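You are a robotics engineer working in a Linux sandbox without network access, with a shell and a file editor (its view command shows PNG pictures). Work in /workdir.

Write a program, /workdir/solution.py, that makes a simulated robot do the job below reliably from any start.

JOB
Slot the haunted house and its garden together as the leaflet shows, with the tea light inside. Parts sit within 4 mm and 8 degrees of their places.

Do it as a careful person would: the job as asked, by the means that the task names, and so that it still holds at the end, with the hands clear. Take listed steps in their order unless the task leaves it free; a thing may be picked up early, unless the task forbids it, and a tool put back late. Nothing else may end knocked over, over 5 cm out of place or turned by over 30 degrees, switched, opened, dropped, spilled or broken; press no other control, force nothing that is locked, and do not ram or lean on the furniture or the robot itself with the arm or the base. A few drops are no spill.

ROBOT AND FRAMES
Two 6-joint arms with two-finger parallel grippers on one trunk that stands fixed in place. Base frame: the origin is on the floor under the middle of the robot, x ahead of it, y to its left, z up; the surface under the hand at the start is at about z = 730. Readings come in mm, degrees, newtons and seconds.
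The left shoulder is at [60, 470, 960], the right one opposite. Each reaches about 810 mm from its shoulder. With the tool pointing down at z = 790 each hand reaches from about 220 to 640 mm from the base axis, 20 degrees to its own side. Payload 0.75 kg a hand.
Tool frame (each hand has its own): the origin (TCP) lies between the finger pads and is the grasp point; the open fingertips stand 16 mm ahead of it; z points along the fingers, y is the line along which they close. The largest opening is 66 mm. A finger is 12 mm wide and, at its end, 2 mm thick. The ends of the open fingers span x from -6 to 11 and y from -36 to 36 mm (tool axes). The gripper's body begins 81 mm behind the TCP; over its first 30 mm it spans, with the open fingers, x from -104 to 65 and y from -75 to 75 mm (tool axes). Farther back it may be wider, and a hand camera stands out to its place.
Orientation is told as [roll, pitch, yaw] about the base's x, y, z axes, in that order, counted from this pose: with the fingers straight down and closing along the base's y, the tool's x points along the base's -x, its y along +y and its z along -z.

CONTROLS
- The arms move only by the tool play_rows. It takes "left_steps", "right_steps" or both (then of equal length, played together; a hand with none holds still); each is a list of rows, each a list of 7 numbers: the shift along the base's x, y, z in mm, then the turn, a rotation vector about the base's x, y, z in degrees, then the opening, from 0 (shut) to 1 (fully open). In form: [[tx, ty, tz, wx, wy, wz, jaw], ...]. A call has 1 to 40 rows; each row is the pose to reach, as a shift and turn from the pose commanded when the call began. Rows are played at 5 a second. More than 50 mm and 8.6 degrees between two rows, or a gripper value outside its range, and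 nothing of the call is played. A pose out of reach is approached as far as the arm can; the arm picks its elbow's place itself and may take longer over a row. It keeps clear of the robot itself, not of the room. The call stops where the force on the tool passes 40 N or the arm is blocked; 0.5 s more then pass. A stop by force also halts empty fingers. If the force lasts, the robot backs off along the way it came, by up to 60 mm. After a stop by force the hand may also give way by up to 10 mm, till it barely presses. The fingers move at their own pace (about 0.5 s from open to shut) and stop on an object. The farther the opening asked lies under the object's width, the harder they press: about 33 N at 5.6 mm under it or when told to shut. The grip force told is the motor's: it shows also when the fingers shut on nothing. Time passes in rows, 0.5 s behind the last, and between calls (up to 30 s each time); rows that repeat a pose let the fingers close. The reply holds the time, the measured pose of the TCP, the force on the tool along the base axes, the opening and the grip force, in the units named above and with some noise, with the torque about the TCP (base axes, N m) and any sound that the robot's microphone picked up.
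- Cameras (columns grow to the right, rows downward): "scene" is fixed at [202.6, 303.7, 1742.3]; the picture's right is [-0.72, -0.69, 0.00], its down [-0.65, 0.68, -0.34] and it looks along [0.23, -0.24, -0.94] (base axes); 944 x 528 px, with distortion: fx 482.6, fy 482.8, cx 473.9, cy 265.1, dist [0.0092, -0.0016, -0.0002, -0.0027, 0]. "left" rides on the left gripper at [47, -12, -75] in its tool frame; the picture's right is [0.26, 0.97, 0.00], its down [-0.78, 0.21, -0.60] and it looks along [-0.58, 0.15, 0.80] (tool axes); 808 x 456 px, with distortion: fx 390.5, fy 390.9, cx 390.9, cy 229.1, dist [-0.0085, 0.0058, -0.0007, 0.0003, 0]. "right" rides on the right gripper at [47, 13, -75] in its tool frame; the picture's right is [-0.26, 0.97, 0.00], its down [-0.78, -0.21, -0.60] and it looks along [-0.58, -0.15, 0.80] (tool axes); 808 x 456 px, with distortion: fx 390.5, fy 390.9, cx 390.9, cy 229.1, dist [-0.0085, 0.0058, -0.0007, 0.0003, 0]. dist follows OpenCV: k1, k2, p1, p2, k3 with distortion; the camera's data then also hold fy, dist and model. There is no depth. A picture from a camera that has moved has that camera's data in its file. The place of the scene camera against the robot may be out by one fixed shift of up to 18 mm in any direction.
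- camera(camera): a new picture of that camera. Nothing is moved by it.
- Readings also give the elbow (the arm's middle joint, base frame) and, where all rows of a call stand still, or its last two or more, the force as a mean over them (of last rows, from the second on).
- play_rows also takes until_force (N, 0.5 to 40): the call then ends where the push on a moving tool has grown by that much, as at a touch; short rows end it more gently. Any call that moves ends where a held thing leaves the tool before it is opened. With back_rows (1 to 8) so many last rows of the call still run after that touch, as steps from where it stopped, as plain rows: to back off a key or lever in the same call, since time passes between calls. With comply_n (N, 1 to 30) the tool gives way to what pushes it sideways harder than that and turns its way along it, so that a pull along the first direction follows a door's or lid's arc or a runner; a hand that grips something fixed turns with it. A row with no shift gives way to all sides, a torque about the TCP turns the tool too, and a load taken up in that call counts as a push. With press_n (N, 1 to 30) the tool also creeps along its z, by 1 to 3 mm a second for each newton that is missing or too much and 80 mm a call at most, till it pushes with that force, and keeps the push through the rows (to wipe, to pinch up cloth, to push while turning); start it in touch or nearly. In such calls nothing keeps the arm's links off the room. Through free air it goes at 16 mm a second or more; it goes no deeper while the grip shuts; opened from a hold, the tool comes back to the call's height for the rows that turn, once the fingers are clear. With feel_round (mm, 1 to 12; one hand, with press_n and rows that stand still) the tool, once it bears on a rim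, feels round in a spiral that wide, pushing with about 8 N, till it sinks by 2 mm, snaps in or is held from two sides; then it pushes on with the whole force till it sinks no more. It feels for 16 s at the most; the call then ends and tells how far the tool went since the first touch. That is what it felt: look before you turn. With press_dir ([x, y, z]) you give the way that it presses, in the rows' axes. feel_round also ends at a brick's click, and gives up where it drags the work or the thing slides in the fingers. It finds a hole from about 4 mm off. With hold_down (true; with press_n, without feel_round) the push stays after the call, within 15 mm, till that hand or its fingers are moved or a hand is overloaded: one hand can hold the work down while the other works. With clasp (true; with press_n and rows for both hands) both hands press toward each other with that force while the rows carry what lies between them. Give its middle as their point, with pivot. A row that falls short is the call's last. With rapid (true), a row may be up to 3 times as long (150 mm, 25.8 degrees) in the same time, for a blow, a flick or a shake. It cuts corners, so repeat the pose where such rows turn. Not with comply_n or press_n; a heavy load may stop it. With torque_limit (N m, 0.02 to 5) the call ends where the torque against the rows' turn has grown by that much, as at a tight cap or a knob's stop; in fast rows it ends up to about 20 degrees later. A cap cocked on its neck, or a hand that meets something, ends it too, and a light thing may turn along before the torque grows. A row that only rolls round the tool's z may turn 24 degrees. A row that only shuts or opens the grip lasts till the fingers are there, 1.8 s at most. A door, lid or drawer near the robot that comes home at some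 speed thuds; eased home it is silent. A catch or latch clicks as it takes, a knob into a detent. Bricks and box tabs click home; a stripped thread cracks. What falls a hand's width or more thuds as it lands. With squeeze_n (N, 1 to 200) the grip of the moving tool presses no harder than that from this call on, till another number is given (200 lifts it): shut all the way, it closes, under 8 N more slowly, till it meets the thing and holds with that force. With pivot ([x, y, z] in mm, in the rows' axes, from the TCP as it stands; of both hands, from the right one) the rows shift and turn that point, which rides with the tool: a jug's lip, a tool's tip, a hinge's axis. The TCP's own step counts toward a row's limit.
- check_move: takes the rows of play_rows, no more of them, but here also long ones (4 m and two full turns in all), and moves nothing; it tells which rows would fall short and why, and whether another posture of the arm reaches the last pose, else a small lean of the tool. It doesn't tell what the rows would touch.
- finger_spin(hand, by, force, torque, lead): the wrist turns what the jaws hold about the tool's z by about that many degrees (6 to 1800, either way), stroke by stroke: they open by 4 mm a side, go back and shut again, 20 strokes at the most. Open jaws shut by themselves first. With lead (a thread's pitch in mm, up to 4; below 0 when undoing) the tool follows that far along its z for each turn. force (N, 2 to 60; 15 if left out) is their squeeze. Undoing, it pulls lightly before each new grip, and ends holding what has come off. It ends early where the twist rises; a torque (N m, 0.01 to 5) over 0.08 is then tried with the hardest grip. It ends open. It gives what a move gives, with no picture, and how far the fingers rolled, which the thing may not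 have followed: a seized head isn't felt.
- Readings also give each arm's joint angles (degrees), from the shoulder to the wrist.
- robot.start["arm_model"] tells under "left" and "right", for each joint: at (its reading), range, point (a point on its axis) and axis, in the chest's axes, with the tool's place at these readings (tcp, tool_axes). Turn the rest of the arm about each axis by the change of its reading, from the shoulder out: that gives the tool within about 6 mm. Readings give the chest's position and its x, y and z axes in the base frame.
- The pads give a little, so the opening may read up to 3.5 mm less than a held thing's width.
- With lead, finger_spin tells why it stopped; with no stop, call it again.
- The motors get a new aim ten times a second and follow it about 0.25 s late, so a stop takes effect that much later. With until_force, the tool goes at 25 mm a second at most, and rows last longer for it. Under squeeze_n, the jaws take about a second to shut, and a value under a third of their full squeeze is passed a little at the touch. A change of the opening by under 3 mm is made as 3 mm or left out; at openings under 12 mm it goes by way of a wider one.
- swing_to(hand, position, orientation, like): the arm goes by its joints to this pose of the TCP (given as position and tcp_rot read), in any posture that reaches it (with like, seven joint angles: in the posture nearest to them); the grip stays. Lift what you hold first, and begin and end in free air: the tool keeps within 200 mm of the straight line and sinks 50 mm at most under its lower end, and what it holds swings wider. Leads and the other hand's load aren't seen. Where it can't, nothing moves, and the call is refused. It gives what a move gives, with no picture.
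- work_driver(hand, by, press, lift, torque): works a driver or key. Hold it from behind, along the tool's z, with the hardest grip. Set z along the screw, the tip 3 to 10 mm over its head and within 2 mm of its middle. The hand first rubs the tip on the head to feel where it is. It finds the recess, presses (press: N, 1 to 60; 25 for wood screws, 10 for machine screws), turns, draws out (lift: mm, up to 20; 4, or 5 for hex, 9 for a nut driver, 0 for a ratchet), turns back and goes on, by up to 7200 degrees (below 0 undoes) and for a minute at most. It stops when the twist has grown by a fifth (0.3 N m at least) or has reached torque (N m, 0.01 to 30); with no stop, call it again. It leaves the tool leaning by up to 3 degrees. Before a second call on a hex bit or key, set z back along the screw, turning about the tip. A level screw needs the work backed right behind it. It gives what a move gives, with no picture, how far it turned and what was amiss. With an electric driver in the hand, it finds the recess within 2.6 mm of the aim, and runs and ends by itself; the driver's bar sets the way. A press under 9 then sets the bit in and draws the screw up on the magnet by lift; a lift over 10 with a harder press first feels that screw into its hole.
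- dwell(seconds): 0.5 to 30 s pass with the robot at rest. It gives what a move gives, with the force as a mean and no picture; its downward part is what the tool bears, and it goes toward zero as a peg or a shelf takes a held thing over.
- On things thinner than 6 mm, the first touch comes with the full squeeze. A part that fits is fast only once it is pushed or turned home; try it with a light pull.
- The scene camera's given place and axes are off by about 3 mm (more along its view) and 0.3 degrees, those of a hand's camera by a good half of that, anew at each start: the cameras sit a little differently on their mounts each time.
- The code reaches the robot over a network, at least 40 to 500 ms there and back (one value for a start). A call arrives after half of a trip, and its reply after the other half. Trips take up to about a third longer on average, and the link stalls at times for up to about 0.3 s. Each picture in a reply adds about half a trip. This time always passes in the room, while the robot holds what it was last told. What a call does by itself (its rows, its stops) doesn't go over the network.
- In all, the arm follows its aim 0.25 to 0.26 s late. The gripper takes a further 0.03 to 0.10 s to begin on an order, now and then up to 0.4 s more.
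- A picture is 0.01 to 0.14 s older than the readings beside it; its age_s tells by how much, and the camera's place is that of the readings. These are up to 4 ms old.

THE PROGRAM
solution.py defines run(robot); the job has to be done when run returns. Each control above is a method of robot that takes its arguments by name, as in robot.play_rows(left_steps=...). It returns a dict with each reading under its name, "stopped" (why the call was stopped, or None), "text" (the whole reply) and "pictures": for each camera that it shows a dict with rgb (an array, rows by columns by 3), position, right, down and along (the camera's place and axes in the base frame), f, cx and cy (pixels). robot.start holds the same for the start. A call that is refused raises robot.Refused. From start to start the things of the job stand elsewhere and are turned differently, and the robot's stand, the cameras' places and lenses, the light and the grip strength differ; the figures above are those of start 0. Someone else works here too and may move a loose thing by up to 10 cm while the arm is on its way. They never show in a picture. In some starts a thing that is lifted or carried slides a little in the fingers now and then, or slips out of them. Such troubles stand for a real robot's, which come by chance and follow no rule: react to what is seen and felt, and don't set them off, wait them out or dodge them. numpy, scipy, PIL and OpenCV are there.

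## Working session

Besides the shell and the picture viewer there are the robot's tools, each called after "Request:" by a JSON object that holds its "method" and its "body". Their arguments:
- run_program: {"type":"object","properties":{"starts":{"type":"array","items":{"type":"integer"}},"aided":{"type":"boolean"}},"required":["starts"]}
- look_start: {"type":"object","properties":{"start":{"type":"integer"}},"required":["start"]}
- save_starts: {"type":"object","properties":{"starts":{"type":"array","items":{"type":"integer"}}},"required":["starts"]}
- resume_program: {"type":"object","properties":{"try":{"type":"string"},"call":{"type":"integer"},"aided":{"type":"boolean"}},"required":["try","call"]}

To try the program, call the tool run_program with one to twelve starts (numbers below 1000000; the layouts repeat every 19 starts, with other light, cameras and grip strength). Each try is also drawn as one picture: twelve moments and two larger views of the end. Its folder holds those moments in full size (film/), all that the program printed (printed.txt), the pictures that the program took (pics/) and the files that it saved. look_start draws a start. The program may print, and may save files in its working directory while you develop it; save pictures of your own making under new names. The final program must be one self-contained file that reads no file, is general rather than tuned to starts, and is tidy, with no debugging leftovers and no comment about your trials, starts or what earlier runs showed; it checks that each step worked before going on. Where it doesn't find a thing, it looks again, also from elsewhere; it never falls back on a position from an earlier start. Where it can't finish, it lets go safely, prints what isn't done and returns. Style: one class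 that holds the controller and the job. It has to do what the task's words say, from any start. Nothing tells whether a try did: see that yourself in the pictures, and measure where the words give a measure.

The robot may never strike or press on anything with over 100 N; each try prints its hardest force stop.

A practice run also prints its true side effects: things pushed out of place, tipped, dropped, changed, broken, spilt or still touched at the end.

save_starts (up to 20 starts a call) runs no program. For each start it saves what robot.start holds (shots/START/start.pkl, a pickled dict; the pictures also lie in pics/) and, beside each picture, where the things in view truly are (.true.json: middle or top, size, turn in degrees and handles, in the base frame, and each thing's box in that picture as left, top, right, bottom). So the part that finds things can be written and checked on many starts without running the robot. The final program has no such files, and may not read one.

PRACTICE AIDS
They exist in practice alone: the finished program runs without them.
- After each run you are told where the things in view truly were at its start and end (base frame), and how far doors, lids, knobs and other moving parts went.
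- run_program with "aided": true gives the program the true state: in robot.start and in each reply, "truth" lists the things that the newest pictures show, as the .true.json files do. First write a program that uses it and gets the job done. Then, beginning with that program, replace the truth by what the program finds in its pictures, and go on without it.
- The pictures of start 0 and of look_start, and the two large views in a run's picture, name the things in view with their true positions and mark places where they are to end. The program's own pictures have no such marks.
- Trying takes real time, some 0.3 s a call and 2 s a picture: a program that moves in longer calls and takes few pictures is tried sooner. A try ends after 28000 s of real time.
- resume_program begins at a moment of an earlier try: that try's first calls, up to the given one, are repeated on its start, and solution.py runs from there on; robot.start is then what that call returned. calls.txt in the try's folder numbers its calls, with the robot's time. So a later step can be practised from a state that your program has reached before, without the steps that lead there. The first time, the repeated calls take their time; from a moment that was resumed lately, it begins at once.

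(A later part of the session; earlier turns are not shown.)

```bash
cd /workdir; cat src/c_shapes.py src/e_space.py
```

```text
# -------------------------------------------------------------------- shapes

ANY = (np.nan,) * 3
GREEN, EARTH, STONE = (120, 161, 114), (150, 112, 78), (200, 185, 164)
RIM, SLOT, WOOD, GRAIN = (215, 205, 180), (50, 42, 34), (186, 145, 104), (145, 110, 80)
PURPLE, YELLOW, INK, WHITE = (135, 96, 140), (217, 162, 55), (54, 45, 42), (215, 197, 178)
GREY, ASH, ORANGE, VIOLET = (130, 120, 116), (135, 125, 120), (200, 90, 40), (90, 55, 90)
BLACK, BROWN, SLATE, BRICK = (52, 43, 38), (112, 71, 42), (60, 52, 60), (138, 70, 57)
BOARD = (175, 155, 135)
CARD, TAB, SLAB = 3.0, 9.0, 12.0


def sides_of(corners):
    return zip(corners, np.roll(corners, -1, axis=0))


def normal_of(corners):
    return unit(np.cross(corners, np.roll(corners, -1, axis=0)).sum(0))


def rectangle(u, v, half_u, half_v):
    return [(u + a * half_u, v + b * half_v) for a, b in ((-1, -1), (1, -1), (1, 1), (-1, 1))]


def arc(u, v, radius_u, radius_v, first, last, count):
    angles = np.radians(np.linspace(first, last, count))
    return list(zip(u + radius_u * np.cos(angles), v + radius_v * np.sin(angles)))


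def oval(u, v, radius_u, radius_v, count=20):
    swell = 1 + (np.pi / count) ** 2 / 3
    return arc(u, v, radius_u * swell, radius_v * swell, 0, 360 - 360 / count, count)


def flipped(outline):
    return [(-u, v) for u, v in outline[::-1]]


def mirrored(half):
    """A whole outline from its right half, which runs upward."""
    return half + [point for point in flipped(half) if abs(point[0]) > 1e-6]


def level(outline, z):
    return np.array([(u, v, z) for u, v in outline])


def prism(outline, low, high, colour, rim_colour):
    """Faces as (corners, colour); corners run anticlockwise as seen from outside."""
    walls = [(np.array([(*a, low), (*b, low), (*b, high), (*a, high)]), rim_colour)
             for a, b in sides_of(outline)]
    return [(level(outline, high), colour), (level(outline[::-1], low), colour)] + walls


def spaced(a, b, pitch):
    count = max(1, round(length(b - a) / pitch))
    return a + np.outer((np.arange(count) + 0.5) / count, b - a)


def face_points(corners, pitch):
    """Points along the rim of a face and over its inside."""
    normal, along = normal_of(corners), unit(corners[1] - corners[0])
    plane = from_axes(along, np.cross(normal, along), normal, corners[0])
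    flat = carry(inverse(plane), corners)[:, :2].astype(np.float32)
    grid = itertools.product(*(np.arange(a, b, pitch) for a, b in zip(flat.min(0), flat.max(0))))
    inside = [(u, v, 0) for u, v in grid if cv2.pointPolygonTest(flat, (u, v), True) > pitch / 2]
    rim = [spaced(a, b, pitch) for a, b in sides_of(corners)]
    return np.vstack([corners, *rim, carry(plane, np.reshape(inside, (-1, 3)))])


def thinned(points, pitch):
    return points[np.unique(np.round(points / pitch), axis=0, return_index=True)[1]]


def hull_planes(corners):
    return np.unique(ConvexHull(corners).equations.round(5), axis=0)


def extent(points):
    middle = (points.min(0) + points.max(0)) / 2
    return dict(middle=middle, radius=length(points - middle).max())


def bunched(cloud, padding):
    """Points in compact bunches of equal size, so that far ones can be passed over."""
    depth = max(0, int(np.log2(len(cloud) / 20)))
    size = -(-len(cloud) // 2 ** depth)
    bunches = np.resize(np.c_[cloud, padding + 0 * cloud[:, 0]], (1, size * 2 ** depth, 4))
    for _ in range(depth):
        longest = np.ptp(bunches[..., :3], axis=1).argmax(1)
        order = bunches[np.arange(len(bunches)), :, longest].argsort(1)
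        bunches = np.take_along_axis(bunches, order[..., None], 1).reshape(2 * len(bunches), -1, 4)
    points, paddings = bunches[..., :3], bunches[..., 3]
    centres = points.mean(1)
    return dict(cloud=cloud, bunches=points, paddings=paddings, centres=centres,
                reaches=(length(points - centres[:, None]) + paddings).max(1))


def shape(faces, prints=(), blocks=(), sheet=None):
    """The model of a thing: its edges with the colours on both sides, and its bulk.

    A print is (corners, colour, colour around it). Blocks are the convex pieces
    that hide what lies behind them; a card has a sheet in their stead.
    """
    def beside(a, b, corners, colour):
        normal = normal_of(corners)
        return np.r_[normal, colour, np.abs((corners - a) @ np.cross(normal, unit(b - a))).max()]

    lines = [(a, b, beside(a, b, corners, colour), beside(a, b, corners, ground))
             for corners, colour, ground in prints for a, b in sides_of(corners)]
    rims = {tuple(np.r_[a, b].round(2)): beside(a, b, corners, colour)
            for corners, colour in faces for a, b in sides_of(corners)}
    for ends, left in rims.items():
        back = ends[3:] + ends[:3]
        if back not in rims or ends < back:
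            right = rims.get(back, np.r_[left[:3], ANY, 99])
            lines.append((np.array(ends[:3]), np.array(ends[3:]), left, right))
    rows = np.array([np.r_[point, unit(b - a), left, right]
                     for a, b, left, right in lines for point in spaced(a, b, 2.5)])
    both = rows[:, 6:].reshape(-1, 2, 7)
    cloud = thinned(np.vstack([face_points(corners, 8.0) for corners, _ in faces]), 3.0)
    return Record(points=rows[:, :3], along=rows[:, 3:6], normals=both[..., :3],
                  colours=both[..., 3:6], breadths=both[..., 6], sheet=sheet,
                  blocks=[hull_planes(block) for block in blocks],
                  **extent(rows[:, :3]), **bunched(cloud, 1.5))


def corners_of(faces):
    return np.vstack([corners for corners, _ in faces])


def on_sheet(sheet, u, v):
    """How far points of a card's plane lie inside its outline; below zero outside."""
    place = np.nan_to_num([v, u]) * 2 + 250
    within = np.clip(place, 0, 499)
    return sheet[tuple(within.astype(int))] - np.abs(place - within).max(0) / 2


def card(half, colour, prints=(), holes=()):
    """A card printed alike on both faces: x across, y through, z up from its seat."""
    outline, upright = mirrored(half), turn(X, 90)
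    filled = np.zeros((500, 500), np.uint8)
    for value, polygon in [(1, outline)] + [(0, hole) for hole in holes]:
        cv2.fillPoly(filled, [np.round(np.array(polygon) * 2 + 249.5).astype(int)], value)
    inside, outside = (cv2.distanceTransform(m, cv2.DIST_L2, 5) for m in (filled, 1 - filled))
    faces = [(carry(upright, corners), paint)
             for corners, paint in prism(outline, -CARD / 2, CARD / 2, colour, BOARD)]
    marks = [(carry(turn(Z, back) @ upright, level(polygon, CARD / 2)), paint, ground)
             for polygon, paint, ground in prints for back in (0, 180)]
    return Record(**vars(shape(faces, marks, sheet=(inside - outside) / 2)), colour=colour)


def pair(polygon, colour, ground):
    return [(polygon, colour, ground), (flipped(polygon), colour, ground)]


def tab(half_width, middle=0.0):
    right = [(half_width - 1.5, -TAB), (half_width, 1.5 - TAB), (half_width, 0)]
    return [(middle + u, v) for u, v in (flipped(right) + right if middle else right)]


def gable_wall(opening, frame_around, windows):
    half = tab(9, 24) + [(54, 0), (54, 46), (45.8, 46), (43.8, 44), (43.8, 30), (40.2, 30),
                         (40.2, 70), (0, 115)]
    prints = [(oval(0, 82, 9.6, 9.6), YELLOW, ANY), (opening, ANY, INK),
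              (frame_around, INK, PURPLE)]
    return card(half, PURPLE, prints + windows, [opening])


def slit(depth):
    return [(0, depth), (1.8, depth), (1.8, 2), (3.8, 0)]


def cards():
    picket = [(8.6, 24), (0, 33)]
    gaps = [mark for u in (8.6, 25.8) for v, half in ((2.4, 2.3), (12.35, 3.35))
            for mark in pair(rectangle(u, v, 2.2, half), INK, WHITE)]
    boughs = [(19.5, 0), (10.5, 10.3), (9.7, 38), (26, 44.5), (38, 61), (20, 54), (30.5, 72),
              (31.5, 91), (13, 66), (14.7, 86), (8, 102)]
    grin = [(0, 6.4), (7.2, 7.4), (13.2, 14.3), (7, 11.9), (5, 13.8), (2.7, 11.3)]
    return {
        "door wall": gable_wall(mirrored([(10, 0), (10, 26), (0, 36)]),
                                mirrored([(12.4, 0), (12.4, 27), (0, 39.3)]),
                                pair(rectangle(24, 50, 7, 9), YELLOW, ANY)),
        "window wall": gable_wall(rectangle(0, 34, 13, 13), rectangle(0, 34, 15.5, 15.5), []),
        "side wall": card([(30.2, 0), (32.2, 2), (32.2, 30), (35.8, 30), (35.8, 2), (37.8, 0),
                           (47, 0), (47, 63)], PURPLE,
                          pair(rectangle(14, 36, 7.2, 10.3), YELLOW, ANY)),
        "bat": card(tab(5.5) + [(8.5, 0), (6, 10), (14, 14), (21, 11), (28.7, 15.8), (24, 30),
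                              (7, 22), (5, 33), (0, 28)], VIOLET),
        "black tree": card(tab(14) + boughs + [(u, 102 - v) for u, v in slit(54)[::-1]], BLACK),
        "brown tree": card(slit(48) + boughs, BROWN),
        "gravestone": card(tab(10) + [(16, 0)] + arc(0, 27, 16, 16, 0, 90, 7), GREY,
                           [(rectangle(0, v, half, 0.7), INK, GREY)
                            for v, half in ((11.3, 10), (15.7, 8), (20.1, 10))]),
        "pumpkin": card(tab(7) + arc(0, 15, 23, 18.4, -54, 82, 11) + [(2.5, 41)], ORANGE,
                        pair([(2.7, 19), (12, 19), (7.5, 25.8)], INK, ORANGE)
                        + [(mirrored(grin), INK, ORANGE)]),
        "ghost": card(tab(12.5) + [(19, 0), (15, 25), (22, 34.3), (14, 35.3)]
                      + arc(0, 44, 14, 14, 0, 90, 7), WHITE,
                      pair(oval(5, 46.2, 2.35, 3.45, 10), INK, WHITE)
                      + [(oval(0, 36.3, 2.9, 4, 10), INK, WHITE)]),
        "fence": card(tab(25) + [(43, 0)] + [(u + step, v) for step in (34.4, 17.2, 0)
                                             for u, v in picket], WHITE, gaps),
    }


def slab(half_u, half_v, colour, rim_colour, prints=()):
    faces = prism(rectangle(0, 0, half_u, half_v), -SLAB, 0, colour, rim_colour)
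    return shape(faces, prints, [corners_of(faces)])


def garden():
    """The base: x along it, y from its fences to its house, z up from its top."""
    slots = [(u, v, 9.5) for u in (-39, 9) for v in (4, 72)] + [
        (98, 52, 14.5), (-118, -38, 13), (-62, -38, 7.5), (56, -38, 10.5), (116, -38, 10.5),
        (-95, -82, 25.5), (84, -82, 25.5)]
    prints = [(rectangle(-15, 38, 42, 34), EARTH, GREEN), (oval(-15, 38, 18.8, 18.8), ANY, EARTH),
              (rectangle(-116, 50, 20.25, 20.25), RIM, GREEN),
              (rectangle(-116, 50, 18.5, 18.5), (80, 68, 55), RIM)]
    for u, v, half in slots:
        prints += [(rectangle(u, v, half, 1.8), SLOT, RIM),
                   (rectangle(u, v, half + 1.7, 3.55), RIM, GREEN)]
    prints += [(oval(-19 + 8 * (k % 2), -10 - 16 * k, 15, 6.5), STONE, GREEN) for k in range(6)]
    return slab(150, 100, GREEN, ANY, [(level(p, 0), a, b) for p, a, b in prints])


def tea_light():
    body = prism(oval(0, 0, 18, 18, 24), 0, 16.5, WHITE, ANY)
    flame = prism(oval(0, 0, 3.5, 3.5, 6), 16.5, 35, ANY, ANY)
    return shape(body + flame, blocks=[corners_of(body), corners_of(flame)])


def roof():
    """x across the ridge, z up from the eaves."""
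    section = [(51.9, 0), (54.1, 2.3), (0, 64.3), (0, 59.5)]
    panel = [(carry(turn(X, 90), corners), colour)
             for corners, colour in prism(section, -47.8, 47.8, BOARD, SLATE)]
    del panel[4]
    other = [(carry(turn(Z, 180), corners), colour) for corners, colour in panel]
    chimney = prism(rectangle(0, 0, 10, 10), 53, 84.4, BRICK, BRICK)
    return shape(panel + other + chimney, [(level(rectangle(0, 0, 6, 1.8), 84.4), SLOT, BRICK)],
                 [corners_of(piece) for piece in (panel, other, chimney)])


def tower():
    faces = prism(rectangle(0, 0, 18, 18), 0, 114, WHITE, ASH)
    faces[1] = faces[1][0], ANY
    windows = [(carry(turn(Z, yaw) @ turn(X, 90), level(pane, 18)), YELLOW, ANY)
               for pane in (rectangle(0, 47.2, 4, 6.9), rectangle(0, 87.7, 4.9, 9))
               for yaw in range(0, 360, 90)]
    socket = level(rectangle(0, 0, 15, 15), 114), ANY, WHITE
    return shape(faces, windows + [socket], [corners_of(faces)])


def cap():
    """z up from its seat on the tower."""
    plate = prism(rectangle(0, 0, 21.6, 21.6), 0, 13, SLATE, SLATE)
    spire = [(np.array([a, b, (0, 0, 64)]), ORANGE)
             for a, b in sides_of(level(rectangle(0, 0, 19.8, 19.8), 13))]
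    plug = prism(rectangle(0, 0, 14.5, 14.5), -9, 0, ANY, ANY)
    return shape(plate + spire + plug, blocks=[corners_of(piece) for piece in (plate, spire, plug)])


def leaflet():
    """It leans back along x from its lower edge."""
    page = carry(turn(Y, 30), [(0, 210, 0), (0, -210, 0), (0, -210, 297), (0, 210, 297)])
    return shape([(page, WHITE)], blocks=[np.vstack([page, page * (1, 1, 0)])])


def box(low, high):
    return np.array(list(itertools.product(*zip(low, high))), float)


def bulk(blocks, pitches):
    """The model of a piece of the robot: convex blocks, and padded points all over them."""
    clouds = [thinned(np.vstack([face_points(block[corners], pitch)
                                 for corners in ConvexHull(block).simplices]), pitch)
              for block, pitch in zip(blocks, pitches)]
    cloud = np.vstack(clouds)
    padding = np.repeat(0.25 * np.array(pitches), [len(points) for points in clouds])
    return Record(blocks=[hull_planes(block) for block in blocks], sheet=None,
                  **extent(cloud), **bunched(cloud, padding))


@functools.cache
def gripper(opening):
    sections = [(16, -4, 9, 2), (0, -8, 12, 8), (-22, -18, 19, 17), (-36, -25, 25, 22),
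                (-50, -30, 28, 24), (-78, -25, 22, 26)]
    finger = np.array([(x, opening / 2 + y, z) for z, low, high, thick in sections
                       for x in (low, high) for y in (0, thick)])
    fingers = [piece * (1, sign, 1) for piece in (finger[:8], finger[4:]) for sign in (1, -1)]
    rail, camera = box((-25, -76, -102), (21, 76, -78)), box((35, -24, -96), (65, 24, -70))
    bracket = [box((-126, -23, -150), (-80, 23, -100)), box((-80, -16, -150), (-30, 16, -115))]
    wrist = [box((-32, -26, -150), (32, 26, -100)), box((-32, -36, -232), (32, 36, -150))]
    return bulk([*fingers, rail, camera, *bracket, *wrist], (3, 3, 4, 4, 5, 8, 10, 12, 12, 16))


FOREARM_BULK = bulk([box((-38, -42, -40), (38, 42, FOREARM))], (25,))


# ---------------------------------------------------------- parts and grasps

ROOMY, LIFT, HOVER = 60.0, 30.0, 13.0
BOARDS = ("base", "rack", "leaflet")


def distance_to(model, points):
    """About how far points of a model's frame lie outside it."""
    points = points.astype(np.float32)
    gaps = [functools.reduce(np.maximum, (points @ plane[:3] + plane[3]
                                          for plane in planes.astype(np.float32)))
            for planes in model.blocks]
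    if model.sheet is not None:
        beside = -on_sheet(model.sheet, points[..., 0], points[..., 2])
        gaps.append(np.hypot(np.maximum(np.abs(points[..., 1]) - CARD / 2, 0), np.maximum(beside, 0)))
    return functools.reduce(np.minimum, gaps)


def gaps_between(model, poses, obstacles, enough=ROOMY):
    """For each pose of a model, its distance from the nearest obstacle, up to enough."""
    gaps = np.full(len(poses), float(enough))
    for obstacle in obstacles:
        relative = inverse(world(obstacle)) @ poses
        distance = distance_to(obstacle.shape, carry(relative, model.middle[None])[:, 0])
        near = np.flatnonzero((distance < model.radius + gaps) & (gaps > 0))
        for chunk in np.array_split(near, 1 + len(near) // 200) if len(near) else ():
            distance = distance_to(obstacle.shape, carry(relative[chunk], model.centres))
            bound = np.minimum(gaps[chunk], (distance + model.reaches).min(1))
            rows, bunches = np.nonzero(distance - model.reaches < bound[:, None])
            found = distance_to(obstacle.shape, carry(relative[chunk[rows]], model.bunches[bunches]))
            np.minimum.at(gaps, chunk[rows], (found - model.paddings[bunches]).min(-1))
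    return gaps


def floor_at(z):
    below = Record(blocks=[np.array([[0, 0, 1, 0]])], sheet=None)
    return frame("floor", None, shift(z * Z), shape=below)


STAND = frame("stand", shape=Record(blocks=[np.array([[1, 0, 0, -180], [0, 0, 1, -840]])], sheet=None))


def crowding(hands, rise, opening, obstacles):
    """A cost for how near a gripper comes to things as it rises from each pose."""
    gaps = np.full(len(hands), 11.5)
    for height in np.linspace(0, rise, 2 + int(rise / 25)):
        free = gaps > 0
        gaps[free] = np.minimum(gaps[free], gaps_between(
            gripper(opening), shift(height * Z) @ hands[free], obstacles, 11.5))
    return np.where(gaps > 0, 12 / (np.abs(gaps) + 0.5) - 1, np.inf)


def awkwardness(side, hands, rise):
    """A cost for an arm's postures as it rises from each pose."""
    low, high = (strain(joints_for(side, shift(height * Z) @ hands)) for height in (0, rise))
    return low + 0.3 * high + (angle_between(hands[:, :3, 2], -Z) / 50) ** 2


def varied(poses, costs, count):
    """The indices of the cheapest poses, leaving out those much like a cheaper one."""
    order = np.argsort(costs)[:np.isfinite(costs).sum()]
    cells = np.c_[poses[order, :3, 3] / 10, poses[order, :3, 2] * 5, poses[order, :3, 0]].round()
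    return order[np.sort(np.unique(cells, axis=0, return_index=True)[1])][:count]


def grasps_at(points, yaws, bite, leans=np.arange(0, 360, 5)):
    """Tool poses round closing axes that pass through points; the tips reach bite beyond."""
    approach = turn(Y, leans) @ TOOL_DOWN @ shift((-2.5, 0, bite - FINGERTIP))
    axes = shift(np.array(points, float))[:, None] @ turn(Z, np.array(yaws, float))
    return (axes[:, :, None] @ approach).reshape(-1, 4, 4)


def style(width, grasps, costs=0, slack=16, squeeze=200, pinch=False, weak=False):
    """A way to hold a thing that is so wide between the fingers: its grasps, and their costs.
    A weak one will do to carry the thing, but not to work it into its place."""
    return Record(width=width, grasps=grasps, costs=costs + np.zeros(len(grasps)), pinch=pinch,
                  opening=min(FULL_OPENING, round(width + slack)), snug=round(width + 5),
                  squeeze=squeeze, weak=weak or pinch)


def by_faces(model):
    """The grasps by a card's faces that keep enough of it between the pads, even if it sags."""
    pitch = max(4.0, model.radius / 12)
    points = grid(np.arange(-13, 14) * pitch, [0], np.arange(-4, 115, pitch))
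    grasps = grasps_at(points[on_sheet(model.sheet, points[:, 0], points[:, 2]) > 1], [0], 5)

    def covered(across, along, sag=0):
        spots = carry(grasps, grid(across, [0], along))
        return (on_sheet(model.sheet, spots[..., 0], spots[..., 2] + sag) > 0).mean(1)

    pads, sagged = (covered((-2.5, 2.5, 7.5), range(-3, 16, 3), sag) for sag in (0, 12))
    good = ((pads > 0.48) & (covered((-2.5, 2.5, 7.5), (10, 14)) > 0.8)
            & (covered([2.5], (-10, -30)) == 0))
    centres = carry(grasps, [(2.5, 0, 8)])[:, 0]
    costs = (5 * (1 - pads) ** 2 + 2 * (1 - sagged) ** 2 + length(centres - model.middle) / 80
             + (centres[:, 0] / 22) ** 2)
    return style(CARD, grasps[good], costs[good])


def by_edges(model):
    """The gentle pinches by two edges that lift a card where it lies flat: a style for each width."""
    leans, across, along = np.arange(-45, 46, 15), np.arange(-6, 7, 2), np.arange(-90, 90, 0.5)
    raised = np.tile(6 * np.abs(np.sin(np.radians(leans))), 2)[:, None] * Z
    hands, found = shift(raised) @ grasps_at([-CARD / 2 * Z], (0, 180), 0, leans), {}
    for angle, offset in grid(np.arange(0, 180, 15), np.arange(-51, 52, 3)):
        strip = shift(model.middle) @ turn(X, 90) @ turn(Z, angle) @ shift(offset * X)
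        points = carry(strip, grid(across, along, [0]))
        inside = (on_sheet(model.sheet, points[:, 0], points[:, 2]) > 0).reshape(len(across), -1)
        ends = np.flatnonzero(np.diff(inside.any(0)))
        for first, last in itertools.product(ends[::2], ends[1::2]):
            width, bearing = 3 * round((last - first) / 6), inside[:, (first + 2, last - 1)]
            opposed = across[bearing.all(1)]
            if 9 <= width < FULL_OPENING and len(opposed) and abs(opposed.mean()) < 4.5:
                cost = (6 - 3 * bearing.mean() + abs(opposed.mean()) / 4 + abs(offset) / 15
                        + max(0, width - 52) / 4)
                middle = strip @ shift((along[first] + along[last] + 0.5) / 2 * Y)
                found.setdefault(width, []).append((middle @ hands, np.full(len(hands), cost)))
    return [style(width, *map(np.concatenate, zip(*pinches)), squeeze=6, pinch=True)
            for width, pinches in found.items()]


def straddling(hand, style):
    """The poses by which open fingers come down on the ground at both sides of a flat card. Where
    it barely fits between them, one comes down first and pushes it clear of the other."""
    aside = max(0, 5.5 - (style.opening - style.width) / 2)
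    stages = [(aside, 7, 1), (aside, -1.5, 1), (-aside, -1.5, 1), (-aside, -3, 0), (-aside, -3, 0)]
    sideways, heights, tilts = (np.interp(np.arange(23), (0, 7, 14, 20, 22), values)
                                for values in zip(*stages))
    leaning = about((0, style.opening / 2, FINGERTIP), turn(X, 1.3 * aside * tilts))
    return shift(heights[:, None] * Z) @ hand @ shift(sideways[:, None] * Y) @ leaning


def peg(toe, tilts, inset, overrun):
    """How a part finds its hole: tilted so that one toe is lowest, it comes down so far inside
    the hole's corner, and slides so far against that corner."""
    return Record(toe=np.array(toe), tilts=np.array(tilts), inset=np.array(inset),
                  overrun=np.array(overrun))


def tab_peg(model):
    foot = np.abs(model.cloud[model.cloud[:, 2] < 1 - TAB, 0]).max(initial=0)
    tilt = np.degrees(1.25 / foot) if foot > 20 else 0
    return peg((foot, CARD / 2, -TAB), (tilt, 12), (0, 1.8), (0, 3)) if foot else None


def block_peg(half_width, bottom):
    return peg((half_width, half_width, bottom), (7, 7), (4, 4), (2.7, 2.7))


def nesting(peg, corner, entry, sweep=1.0):
    """The poses over its place by which a peg comes down, slides into a corner, and rights itself."""
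    inset, overrun = np.array([-peg.inset, peg.overrun]) * corner * sweep
    stages = [(0, 0, entry + HOVER, 0), (*inset, entry + 3, 1), (*inset, entry - 2.5, 1),
              (*overrun, entry - 2.7, 1), (*overrun / 2, entry - 5, 0.4), (0, 0, entry - 6, 0)]
    steps = np.array([np.interp(np.arange(31), (0, 6, 11, 19, 26, 30), values)
                      for values in zip(*stages)]).T
    tilts = steps[:, 3:] * peg.tilts * corner
    return shift(steps[:, :3]) @ about(peg.toe * (*corner, 1),
                                       turn(X, -tilts[:, 1]) @ turn(Y, tilts[:, 0]))


def resting(model, tilt, key):
    """How a thing rests on a level top after a tilt, and the colour that gives it away there."""
    pose = moved((0, 0, 0, *tilt))
    pivot = carry(pose, key.point if key else model.middle)
    return shift(-np.r_[pivot[:2], carry(pose, model.cloud)[:, 2].min()]) @ pose, key


def kind(model, turns, styles=(), peg=None, key=None, falls=()):
    """What things of one kind share: they look alike after each of so many turns about their z,
    are held in those styles, the usual one first, and may lie tilted in those ways after a fall."""
    return Record(shape=model, turns=turn(Z, np.arange(turns) * 360 / turns), styles=styles,
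                  peg=peg, key=key, rests=[resting(model, 0 * Z, key)],
                  falls=[resting(model, tilt, key) for tilt in falls])


def part_kind(model, turns, styles, *traits, **more):
    """A kind, without the grasps in which the open gripper would touch the part itself."""
    for way in styles:
        gaps = gaps_between(gripper(way.opening), way.grasps, [frame("part", shape=model)], 8)
        free = gaps > (min(2, (way.opening - way.width) / 2 - 1.5) if way.pinch else 5)
        way.grasps, way.costs = way.grasps[free], way.costs[free]
    return kind(model, turns, [way for way in styles if len(way.grasps)], *traits, **more)


def card_kind(model):
    key = key_colour(model.colour, model.middle[2], model.radius / 2, 0.2)
    found = part_kind(model, 2, [by_faces(model), *by_edges(model)], tab_peg(model), key, [90 * X])
    found.rests = []
    return found


def kinds():
    def stacked(width, heights, bite, yaws=(0,), cost=0, rising_cost=0, **more):
        grasps = grasps_at([(0, 0, z) for z in heights], yaws, bite)
        costs = cost + rising_cost * (np.array(heights) - heights[0])
        return [style(width, grasps, np.repeat(costs, len(grasps) // len(heights)), **more)]

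    leans = np.arange(-40, 41, 5)
    rims = np.vstack([grasps_at([(-142.25, 50, -1.5)], (90, 270), 3.5, leans),
                      grasps_at([(-116, 84.25, -1.5)], (0, 180), 3.5, leans)])
    found = {
        **{name: card_kind(model) for name, model in cards().items()},
        "tea light": part_kind(tea_light(), 24, stacked(36, (12, 14), 5, rising_cost=0.35),
                               block_peg(12.7, 0), falls=[90 * Y]),
        "roof": part_kind(roof(), 2, stacked(20, (66, 70, 74, 78), 8, (0, 90), rising_cost=0.15),
                          key=key_colour(BRICK, 78, 8, 0.5), falls=[90 * X, 118 * Y]),
        "tower": part_kind(tower(), 4, stacked(36, range(20, 105, 12), 9), block_peg(18, 0)),
        "cap": part_kind(cap(), 4, stacked(43.2, (6, 8), 6, squeeze=15)
                         + stacked(27, [32], 2, cost=5, squeeze=8, weak=True), block_peg(13, -9),
                         key_colour(ORANGE, 25, 12, 0.4), [52 * Y, 113 * Y]),
        "base": kind(garden(), 1, [style(15.5, rims, slack=30)], key=key_colour(GREEN, 0, 70, 0.25)),
        "rack": kind(slab(82.5, 120.5, WOOD, GRAIN), 2, key=key_colour(WOOD, 0, 60, 0.4)),
        "leaflet": kind(leaflet(), 1)}
    found["tower"].rests.append(resting(tower(), 90 * Y, key_colour(YELLOW, 66, 36, 0.015)))
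    return found


def is_card(thing):
    return thing.shape.sheet is not None


def lies_flat(thing):
    return is_card(thing) and abs(world(thing)[2, 1]) > 0.5


def give_of(part, pose, seated):
    """How a grasp may be off a part's true pose: a card leans in its slot, a loose solid
    swivels in the closing fingers."""
    if is_card(part) and abs(pose[2, 1]) < 0.5:
        return about(-TAB / 2 * Z, turn(X, np.array([0, -2.5, 2.5])))
    return turn(Z, np.array([0.0] if seated or len(part.kind.turns) != 4 else [0, -14, 14]))


def reach_costs(part):
    """Roughly, how awkward it is for each arm to take a part from above."""
    hands = world(part) @ part.kind.turns[:, None] @ part.kind.styles[0].grasps[::5]
    hands = hands[hands[..., 2, 2] < -0.55]
    return [awkwardness(side, hands, LIFT).min(initial=99) for side in MIRROR]


def at(x, y, z, yaw=0):
    return shift((x, y, z)) @ turn(Z, yaw)


def step(name, on, place, depth, guide=None, slides=False, hug=0 * Z, numbers=itertools.count()):
    """A part, what it is set on, its place there, and how far it goes into that place. It may be
    guided there by a part that it crosses, be free to slide along the roof's ridge, or hug an
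    edge that leads it into its slit."""
    return Record(name=name, on=on, place=place, depth=depth, guide=guide, slides=slides, hug=hug,
                  number=next(numbers))


LEAFLET = [
    step("tea light", "base", at(-15, 38, -4), 4),
    step("window wall", "base", at(-15, 72, 0), TAB),
    step("door wall", "base", at(-15, 4, 0), TAB),
    step("side wall", "base", at(-57, 38, 0, 90), 62, hug=2 * X),
    step("side wall", "base", at(27, 38, 0, 90), 62, hug=-2 * X),
    step("roof", "base", at(-15, 38, 55.5), 12, slides=True),
    step("bat", "roof", at(0, 0, 84.4), TAB, slides=True),
    step("tower", "base", at(-116, 50, -10), 10),
    step("cap", "tower", at(0, 0, 114), 9),
    step("black tree", "base", at(98, 52, 0), TAB),
    step("brown tree", "base", at(98, 52, 0, 90), 102, guide="black tree"),
    step("gravestone", "base", at(56, -38, 0), TAB),
    step("gravestone", "base", at(116, -38, 0), TAB),
    step("pumpkin", "base", at(-62, -38, 0), TAB),
    step("ghost", "base", at(-118, -38, 0), TAB),
    step("fence", "base", at(-95, -82, 0), TAB),
    step("fence", "base", at(84, -82, 0), TAB),
]
```

```bash
cd /workdir; cat src/d_vision.py
```

```text
# -------------------------------------------------------------------- vision

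TILE = 90.0
TONE_AXES = np.array([[0.7, 6.5, 0], [0.7, -6.5, -4.5], [0.7, 0, 4.5]], np.float32)


def tone(rgb):
    """Colour in units in which light and shade count for little."""
    return np.log(np.asarray(rgb, np.float32) + 22) @ TONE_AXES


def likeness(a, b):
    gap = a - b
    return np.fmax(0, np.square(4 / (4 + np.einsum("...k,...k", gap, gap))))


def lit(colours, rise):
    """The tones of faces whose normals point upward by that share."""
    return tone(colours * np.interp(rise, (-1, 0, 1), (0.42, 0.6, 1.0))[..., None])


def make_view(picture, pose, gain, robot_bodies):
    """A picture with its camera's frame, and with the blocks of the robot in that frame."""
    lens = np.array([[picture["f"], 0, picture["cx"]], [0, picture["fy"], picture["cy"]], Z])
    plain = cv2.undistort(np.asarray(picture["rgb"]), lens, np.array(picture["dist"], float))
    rgb = cv2.GaussianBlur(plain.astype(np.float32), (0, 0), 0.6) / np.float32(gain)
    return frame("view", None, pose, lens=lens, rgb=rgb, tones=tone(rgb),
                 size=np.array(rgb.shape[1::-1]), screens=screens_for(pose, robot_bodies))


def screens_for(pose, robot_bodies):
    screens = [planes @ inverse(world(body)) @ pose
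               for body in robot_bodies for planes in body.shape.blocks]
    return [planes for planes in screens if planes[:, 3].max() > 2]


def pixels(view, points):
    seen = carry(inverse(world(view)), points)
    depth = np.maximum(seen[..., 2:], 1e-3)
    return seen[..., :2] / depth * np.diag(view.lens)[:2] + view.lens[:2, 2]


def in_frame(view, spots, border=4):
    inside = (spots > border) & (spots < view.size - border)
    return inside[..., 0] & inside[..., 1]


def behind_block(eye, points, planes, margin):
    """Whether the lines from the eye to the points pass through a convex block."""
    start = planes[:, :3] @ eye + planes[:, 3] - margin
    end = planes[:, :3] @ points.T + (planes[:, 3:] - margin)
    front = start > 0
    hidden = (end[front] <= 0).all(0)
    with np.errstate(all="ignore"):
        share = start[:, None] / (start[:, None] - end[:, hidden])
    leave = np.where(end[~front][:, hidden] > 0, share[~front], 1).min(0, initial=1)
    hidden[hidden] = share[front].max(0, initial=0) < leave
    return hidden


def behind_sheet(eye, points, sheet, margin):
    hidden = np.zeros(len(points), bool)
    for face in (-CARD / 2, CARD / 2):
        with np.errstate(all="ignore"):
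            share = (face - eye[1]) / (points[:, 1] - eye[1])
            hit = eye + share[:, None] * (points - eye)
        short = (share > 0) & ((1 - share) * length(points - eye) > 0.6)
        hidden |= short & (on_sheet(sheet, hit[:, 0], hit[:, 2]) > -margin)
    return hidden


def hidden_by_things(eye, points, things, own=None):
    hidden, rays = np.zeros(len(points), bool), unit(points - eye)
    for thing in things:
        pose, model = world(thing), thing.shape
        to_middle = carry(pose, model.middle) - eye
        near = (rays @ to_middle) ** 2 > to_middle @ to_middle - (model.radius + 2) ** 2
        near &= ~hidden
        if near.any():
            back, margin = inverse(pose), -0.3 if thing is own else 0.7
            ends = carry(back, eye), carry(back, points[near])
            for planes in model.blocks:
                hidden[near] |= behind_block(*ends, planes, margin)
            if model.sheet is not None:
                hidden[near] |= behind_sheet(*ends, model.sheet, margin)
    return hidden


def hidden_by_robot(view, points):
    seen, hidden = carry(inverse(world(view)), points), np.zeros(len(points), bool)
    for planes in view.screens:
        hidden |= behind_block(0 * Z, seen, planes, 0.5)
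    return hidden


def expected_edges(view, thing, things, stride=1):
    """The edge points of a thing that a view should show, with the tones on both sides."""
    model, pose, camera, focal = thing.shape, world(thing), world(view), view.lens[0, 0]
    own, ahead, normals, breadths, colours = (values[::stride] for values in (
        model.points, model.along, model.normals, model.breadths, model.colours))
    points, to_eye = carry(pose, own), carry(inverse(pose), camera[:3, 3]) - own
    distance = length(to_eye)
    facing = np.einsum("nsk,nk->ns", normals, to_eye) / distance[:, None]
    wide = (facing > 0.06) & (facing * breadths * focal / distance[:, None] > 2.2)
    tones = np.where(wide[..., None], lit(colours, normals @ pose[2, :3]), np.nan)
    spots = pixels(view, points)
    along = pixels(view, carry(pose, own + ahead)) - spots
    stretch = length(along)
    keep = np.flatnonzero(
        ~np.isnan(tones).all((1, 2)) & (likeness(tones[:, 0], tones[:, 1]) < 0.7)
        & (stretch * distance / focal > 0.25) & in_frame(view, spots))
    keep = keep[~hidden_by_robot(view, points[keep])]
    keep = keep[~hidden_by_things(camera[:3, 3], points[keep], things, thing)]
    return Record(view=view, thing=thing, points=own[keep], spots=spots[keep],
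                  across=along[keep, ::-1] * (-1, 1) / stretch[keep, None],
                  tones=tones[keep].astype(np.float32), weight=np.minimum(1, stretch[keep]))


def sample(image, spots):
    spots = spots.astype(np.float32)
    return cv2.remap(image, spots[..., 0], spots[..., 1], cv2.INTER_LINEAR,
                     borderMode=cv2.BORDER_REPLICATE)


def contrast(tones, before, after):
    """How much better the tones on the two sides of an edge fit than they would if swapped."""
    left, right = tones[..., 0, :], tones[..., 1, :]
    known = np.maximum(1, (~np.isnan(tones[..., 0])).sum(-1))
    return (likeness(before, left) - likeness(after, left)
            + likeness(after, right) - likeness(before, right)) / known


def match_edges(edges, reach):
    """Seeks each edge point across its edge, up to so many pixels off."""
    offsets = np.arange(-reach - 1.5, reach + 1.6, 0.5)
    rgb = sample(edges.view.rgb, edges.spots[:, None] + edges.across[:, None] * offsets[:, None])
    tones, offsets = tone(rgb), offsets[3:-3]
    slope = length(rgb[:, 4:-2] - rgb[:, 2:-4])
    peak = np.zeros(slope.shape, bool)
    peak[:, 1:-1] = (slope[:, 1:-1] >= slope[:, :-2]) & (slope[:, 1:-1] > slope[:, 2:])
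    sides, own = (tones[:, :-6], tones[:, 6:]), np.nanmean(edges.tones, axis=1, keepdims=True)
    faint = (slope > 6) & (np.minimum(*(likeness(own, side) for side in sides)) > 0.6)
    score = peak * (slope > 3) * np.maximum(contrast(edges.tones[:, None], *sides),
                                            faint * (0.12 + slope / 600))
    best = np.clip((score * (1 - 0.3 * (offsets / reach) ** 2)).argmax(1), 1, len(offsets) - 2)
    rows = np.arange(len(best))
    before, top, after = (slope[rows, best + k] for k in (-1, 0, 1))
    fine = np.clip(0.25 * (before - after) / (before - 2 * top + after - 1e-6), -0.5, 0.5)
    edges.found = edges.spots + edges.across * (offsets[best] + fine)[:, None]
    edges.matched = score[rows, best] > 0.12


def evenly(count, most):
    return np.linspace(0, count - 1, min(most, count)).astype(int)


def edge_scores(view, spots, across, tones, gap):
    """How well edges fit at each of several sets of spots."""
    before, after = (sample(view.tones, spots + side * gap * across) for side in (-1, 1))
    shown = in_frame(view, spots) & ~np.isnan(before[..., 0] + after[..., 0])
    return (contrast(tones, before, after) * shown).mean(-1)


def best_offset(view, edge_sets, reach):
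    """The shift in the picture at which the expected edges fit best."""
    spots, across, tones = (np.concatenate([getattr(edges, key) for edges in edge_sets])
                            for key in ("spots", "across", "tones"))
    best, pitch, some = np.zeros(2), max(1.0, reach / 12), evenly(len(spots), 200)
    for span, step in ((reach, pitch), (pitch, 1.0))[:1 + (pitch > 1)]:
        offsets = best + grid(*[np.arange(-span, span + 0.1, step)] * 2)
        scores = edge_scores(view, spots[some] + offsets[:, None], across[some], tones[some],
                             1 + step / 2)
        best = offsets[scores.argmax()]
    return best


def edge_equations(edges, nodes):
    """How far each edge point misses, and how steps of the free frames would move it."""
    view, camera = edges.view, world(edges.view)
    points = carry(world(edges.thing), edges.points)
    seen = carry(inverse(camera), points)
    edges.miss = ((edges.found - pixels(view, points)) * edges.across).sum(1)
    across = edges.across * np.diag(view.lens)[:2]
    pull = np.c_[across, -(across * seen[:, :2]).sum(1) / seen[:, 2]] / seen[:, 2:]
    slopes = np.zeros((len(points), len(nodes), 6))
    for k, node in enumerate(nodes):
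        sign = rides_on(edges.thing, node) - rides_on(view, node)
        if sign:
            pose = world(node)
            local = pull @ camera[:3, :3].T @ pose[:3, :3]
            lever = np.radians(np.cross(carry(inverse(pose), points), local))
            slopes[:, k] = sign * np.c_[local, lever]
    return slopes.reshape(len(points), -1)


def fit(views, targets, things, free, search=0, reaches=(6, 4, 2.5, 2)):
    """Moves the free frames until the targets' edges lie on those in the views.

    free lists (frame, how far it may be out along and about its own axes).
    """
    nodes, starts = [node for node, _ in free], [node.local for node, _ in free]
    prior = np.concatenate([doubt for _, doubt in free]).astype(float) ** -2
    for stage, reach in enumerate(reaches):
        edge_sets = []
        for view in views:
            shown = [expected_edges(view, thing, things) for thing in targets]
            shown = [edges for edges in shown if len(edges.spots)]
            for _, group in itertools.groupby(shown, lambda edges: id(root_of(edges.thing))):
                group = list(group)
                wide = search and not stage and sum(len(edges.spots) for edges in group) > 25
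                offset = best_offset(view, group, search) if wide else 0
                for edges in group:
                    edges.spots = edges.spots + offset
                    match_edges(edges, reach)
            edge_sets += shown
        for repeat in range(4):
            scale = search if search and not stage and not repeat else max(0.5, reach / 4)
            gone = [step_of(inverse(start) @ node.local) for start, node in zip(starts, nodes)]
            information, pull = np.diag(prior), -prior * np.concatenate(gone)
            for edges in edge_sets:
                slopes = edge_equations(edges, nodes)
                weight = edges.matched * edges.weight / (1 + (edges.miss / scale) ** 2)
                information += slopes.T @ (slopes * weight[:, None])
                pull += slopes.T @ (weight * edges.miss)
            for node, step in zip(nodes, np.linalg.solve(information, pull).reshape(-1, 6)):
                node.local = node.local @ moved(step)
    return Record(edges=edge_sets, information=information)


def agreement(result, thing, view=None):
    """How many of the expected edge points of a thing, or of all, a fit found, and their share."""
    hits = [edges.matched & (np.abs(edges.miss) < 1.1) for edges in result.edges
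            if (thing is None or edges.thing is thing) and (view is None or edges.view is view)]
    count = sum(int(hit.sum()) for hit in hits)
    return count, count / max(1, sum(map(len, hits)))


def rating_of(result, thing):
    """From 0 to 1: how surely a fit of one thing has found it, and pinned it both ways."""
    count, share = agreement(result, thing)
    flat = world(thing)[:2, :3]
    pinned = np.linalg.eigvalsh(flat @ result.information[:3, :3] @ flat.T).min()
    return share * min(1, count / max(45, thing.shape.radius), pinned / 10)


def foreseen_doubt(view, targets, things, free):
    """How unsure the first free frame would be after a fit to a view, in mm."""
    information = np.diag(np.concatenate([doubt for _, doubt in free]).astype(float) ** -2)
    for thing in targets:
        edges = expected_edges(view, thing, things)
        if len(edges.spots):
            edges.found = edges.spots
            slopes = edge_equations(edges, [node for node, _ in free])
            information += slopes.T @ (slopes * edges.weight[:, None])
    return np.sqrt(np.diag(inverse(information))[:6] @ (1, 1, 1, 0.4, 0.4, 0.4))


def without_robot(view):
    """The same view, blank where the robot is in the way."""
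    spots = grid(*[np.arange(4, size, 8) for size in view.size[::-1]], [1])[:, (1, 0, 2)]
    hidden = hidden_by_robot(view, carry(world(view), 250 * unit(spots @ inverse(view.lens).T)))
    hidden = hidden.reshape(view.size[1] // 8, -1).astype(np.uint8)
    hidden = cv2.resize(hidden, view.size, interpolation=cv2.INTER_NEAREST)[..., None]
    tones = np.where(hidden, np.float32(np.nan), view.tones)
    return frame("view", None, world(view), lens=view.lens, size=view.size, tones=tones, screens=[])


def key_colour(colour, height, radius, share):
    """A colour that fills a share of the disc round a point on a thing's z axis."""
    return Record(colour=np.array(colour), point=height * Z, radius=radius, share=share)


def shows_key(view, poses, key):
    keyed = np.max([likeness(view.tones[::2, ::2], lit(key.colour, rise)) for rise in (0, 1)], 0)
    sums, points = cv2.integral(np.uint8(keyed > 0.55)), carry(poses, [key.point])[:, 0]
    spots = pixels(view, points)
    half = key.radius * view.lens[0, 0] / length(points - world(view)[:3, 3])[:, None]
    (left, top), (right, bottom) = (
        (np.clip(spots + side * half, 0, view.size) / 2).astype(int).T for side in (-1, 1))
    count = sums[bottom, right] - sums[top, right] - sums[bottom, left] + sums[top, left]
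    return count > key.share * half[:, 0] ** 2


def sightings(view, thing, things, tiles, attitudes, key):
    """The likeliest pose of a thing on each tile and in each attitude, with its score."""
    view, model, found = without_robot(view), thing.shape, []
    pitch, stride = max(3.0, model.radius / 25), 1 + len(model.points) // 250
    shifts = grid(*[np.arange(-TILE / 2, TILE / 2 + 1, pitch)] * 2, [0])
    places = np.asarray(tiles)[:, None] + shifts
    middles = places + carry(attitudes[0], model.middle)
    vacancies = in_frame(view, pixels(view, middles), -model.radius / 2)
    if key:
        vacancies[vacancies] = shows_key(view, shift(places[vacancies]) @ attitudes[0], key)
    for other in things:
        least = 0 if other.name in BOARDS else 3
        vacancies[vacancies] = distance_to(
            other.shape, carry(inverse(world(other)), middles[vacancies])) > least
    for own, vacant in zip(places, vacancies):
        centre = own[vacant].mean(0) if vacant.any() else None
        for attitude in attitudes if vacant.any() else ():
            thing.local = shift(centre) @ attitude
            edges = expected_edges(view, thing, things + [thing], stride)
            if len(edges.spots) * stride > 20:
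                gap = 0.5 + 0.7 * pitch * view.lens[0, 0] / length(centre - view.local[:3, 3])
                kept = own[vacant]
                for count, most in ((14, 50), (70, 1))[len(kept) < 70:]:
                    some = evenly(len(edges.spots), count)
                    spots = pixels(view, carry(attitude, edges.points[some]) + kept[:, None])
                    scores = edge_scores(view, spots, edges.across[some], edges.tones[some], gap)
                    kept = kept[np.argsort(-scores)[:most]]
                found.append((scores.max() * np.sqrt(edges.weight.sum()), shift(kept[0]) @ attitude))
    return sorted(found, key=lambda sighting: -sighting[0])
```

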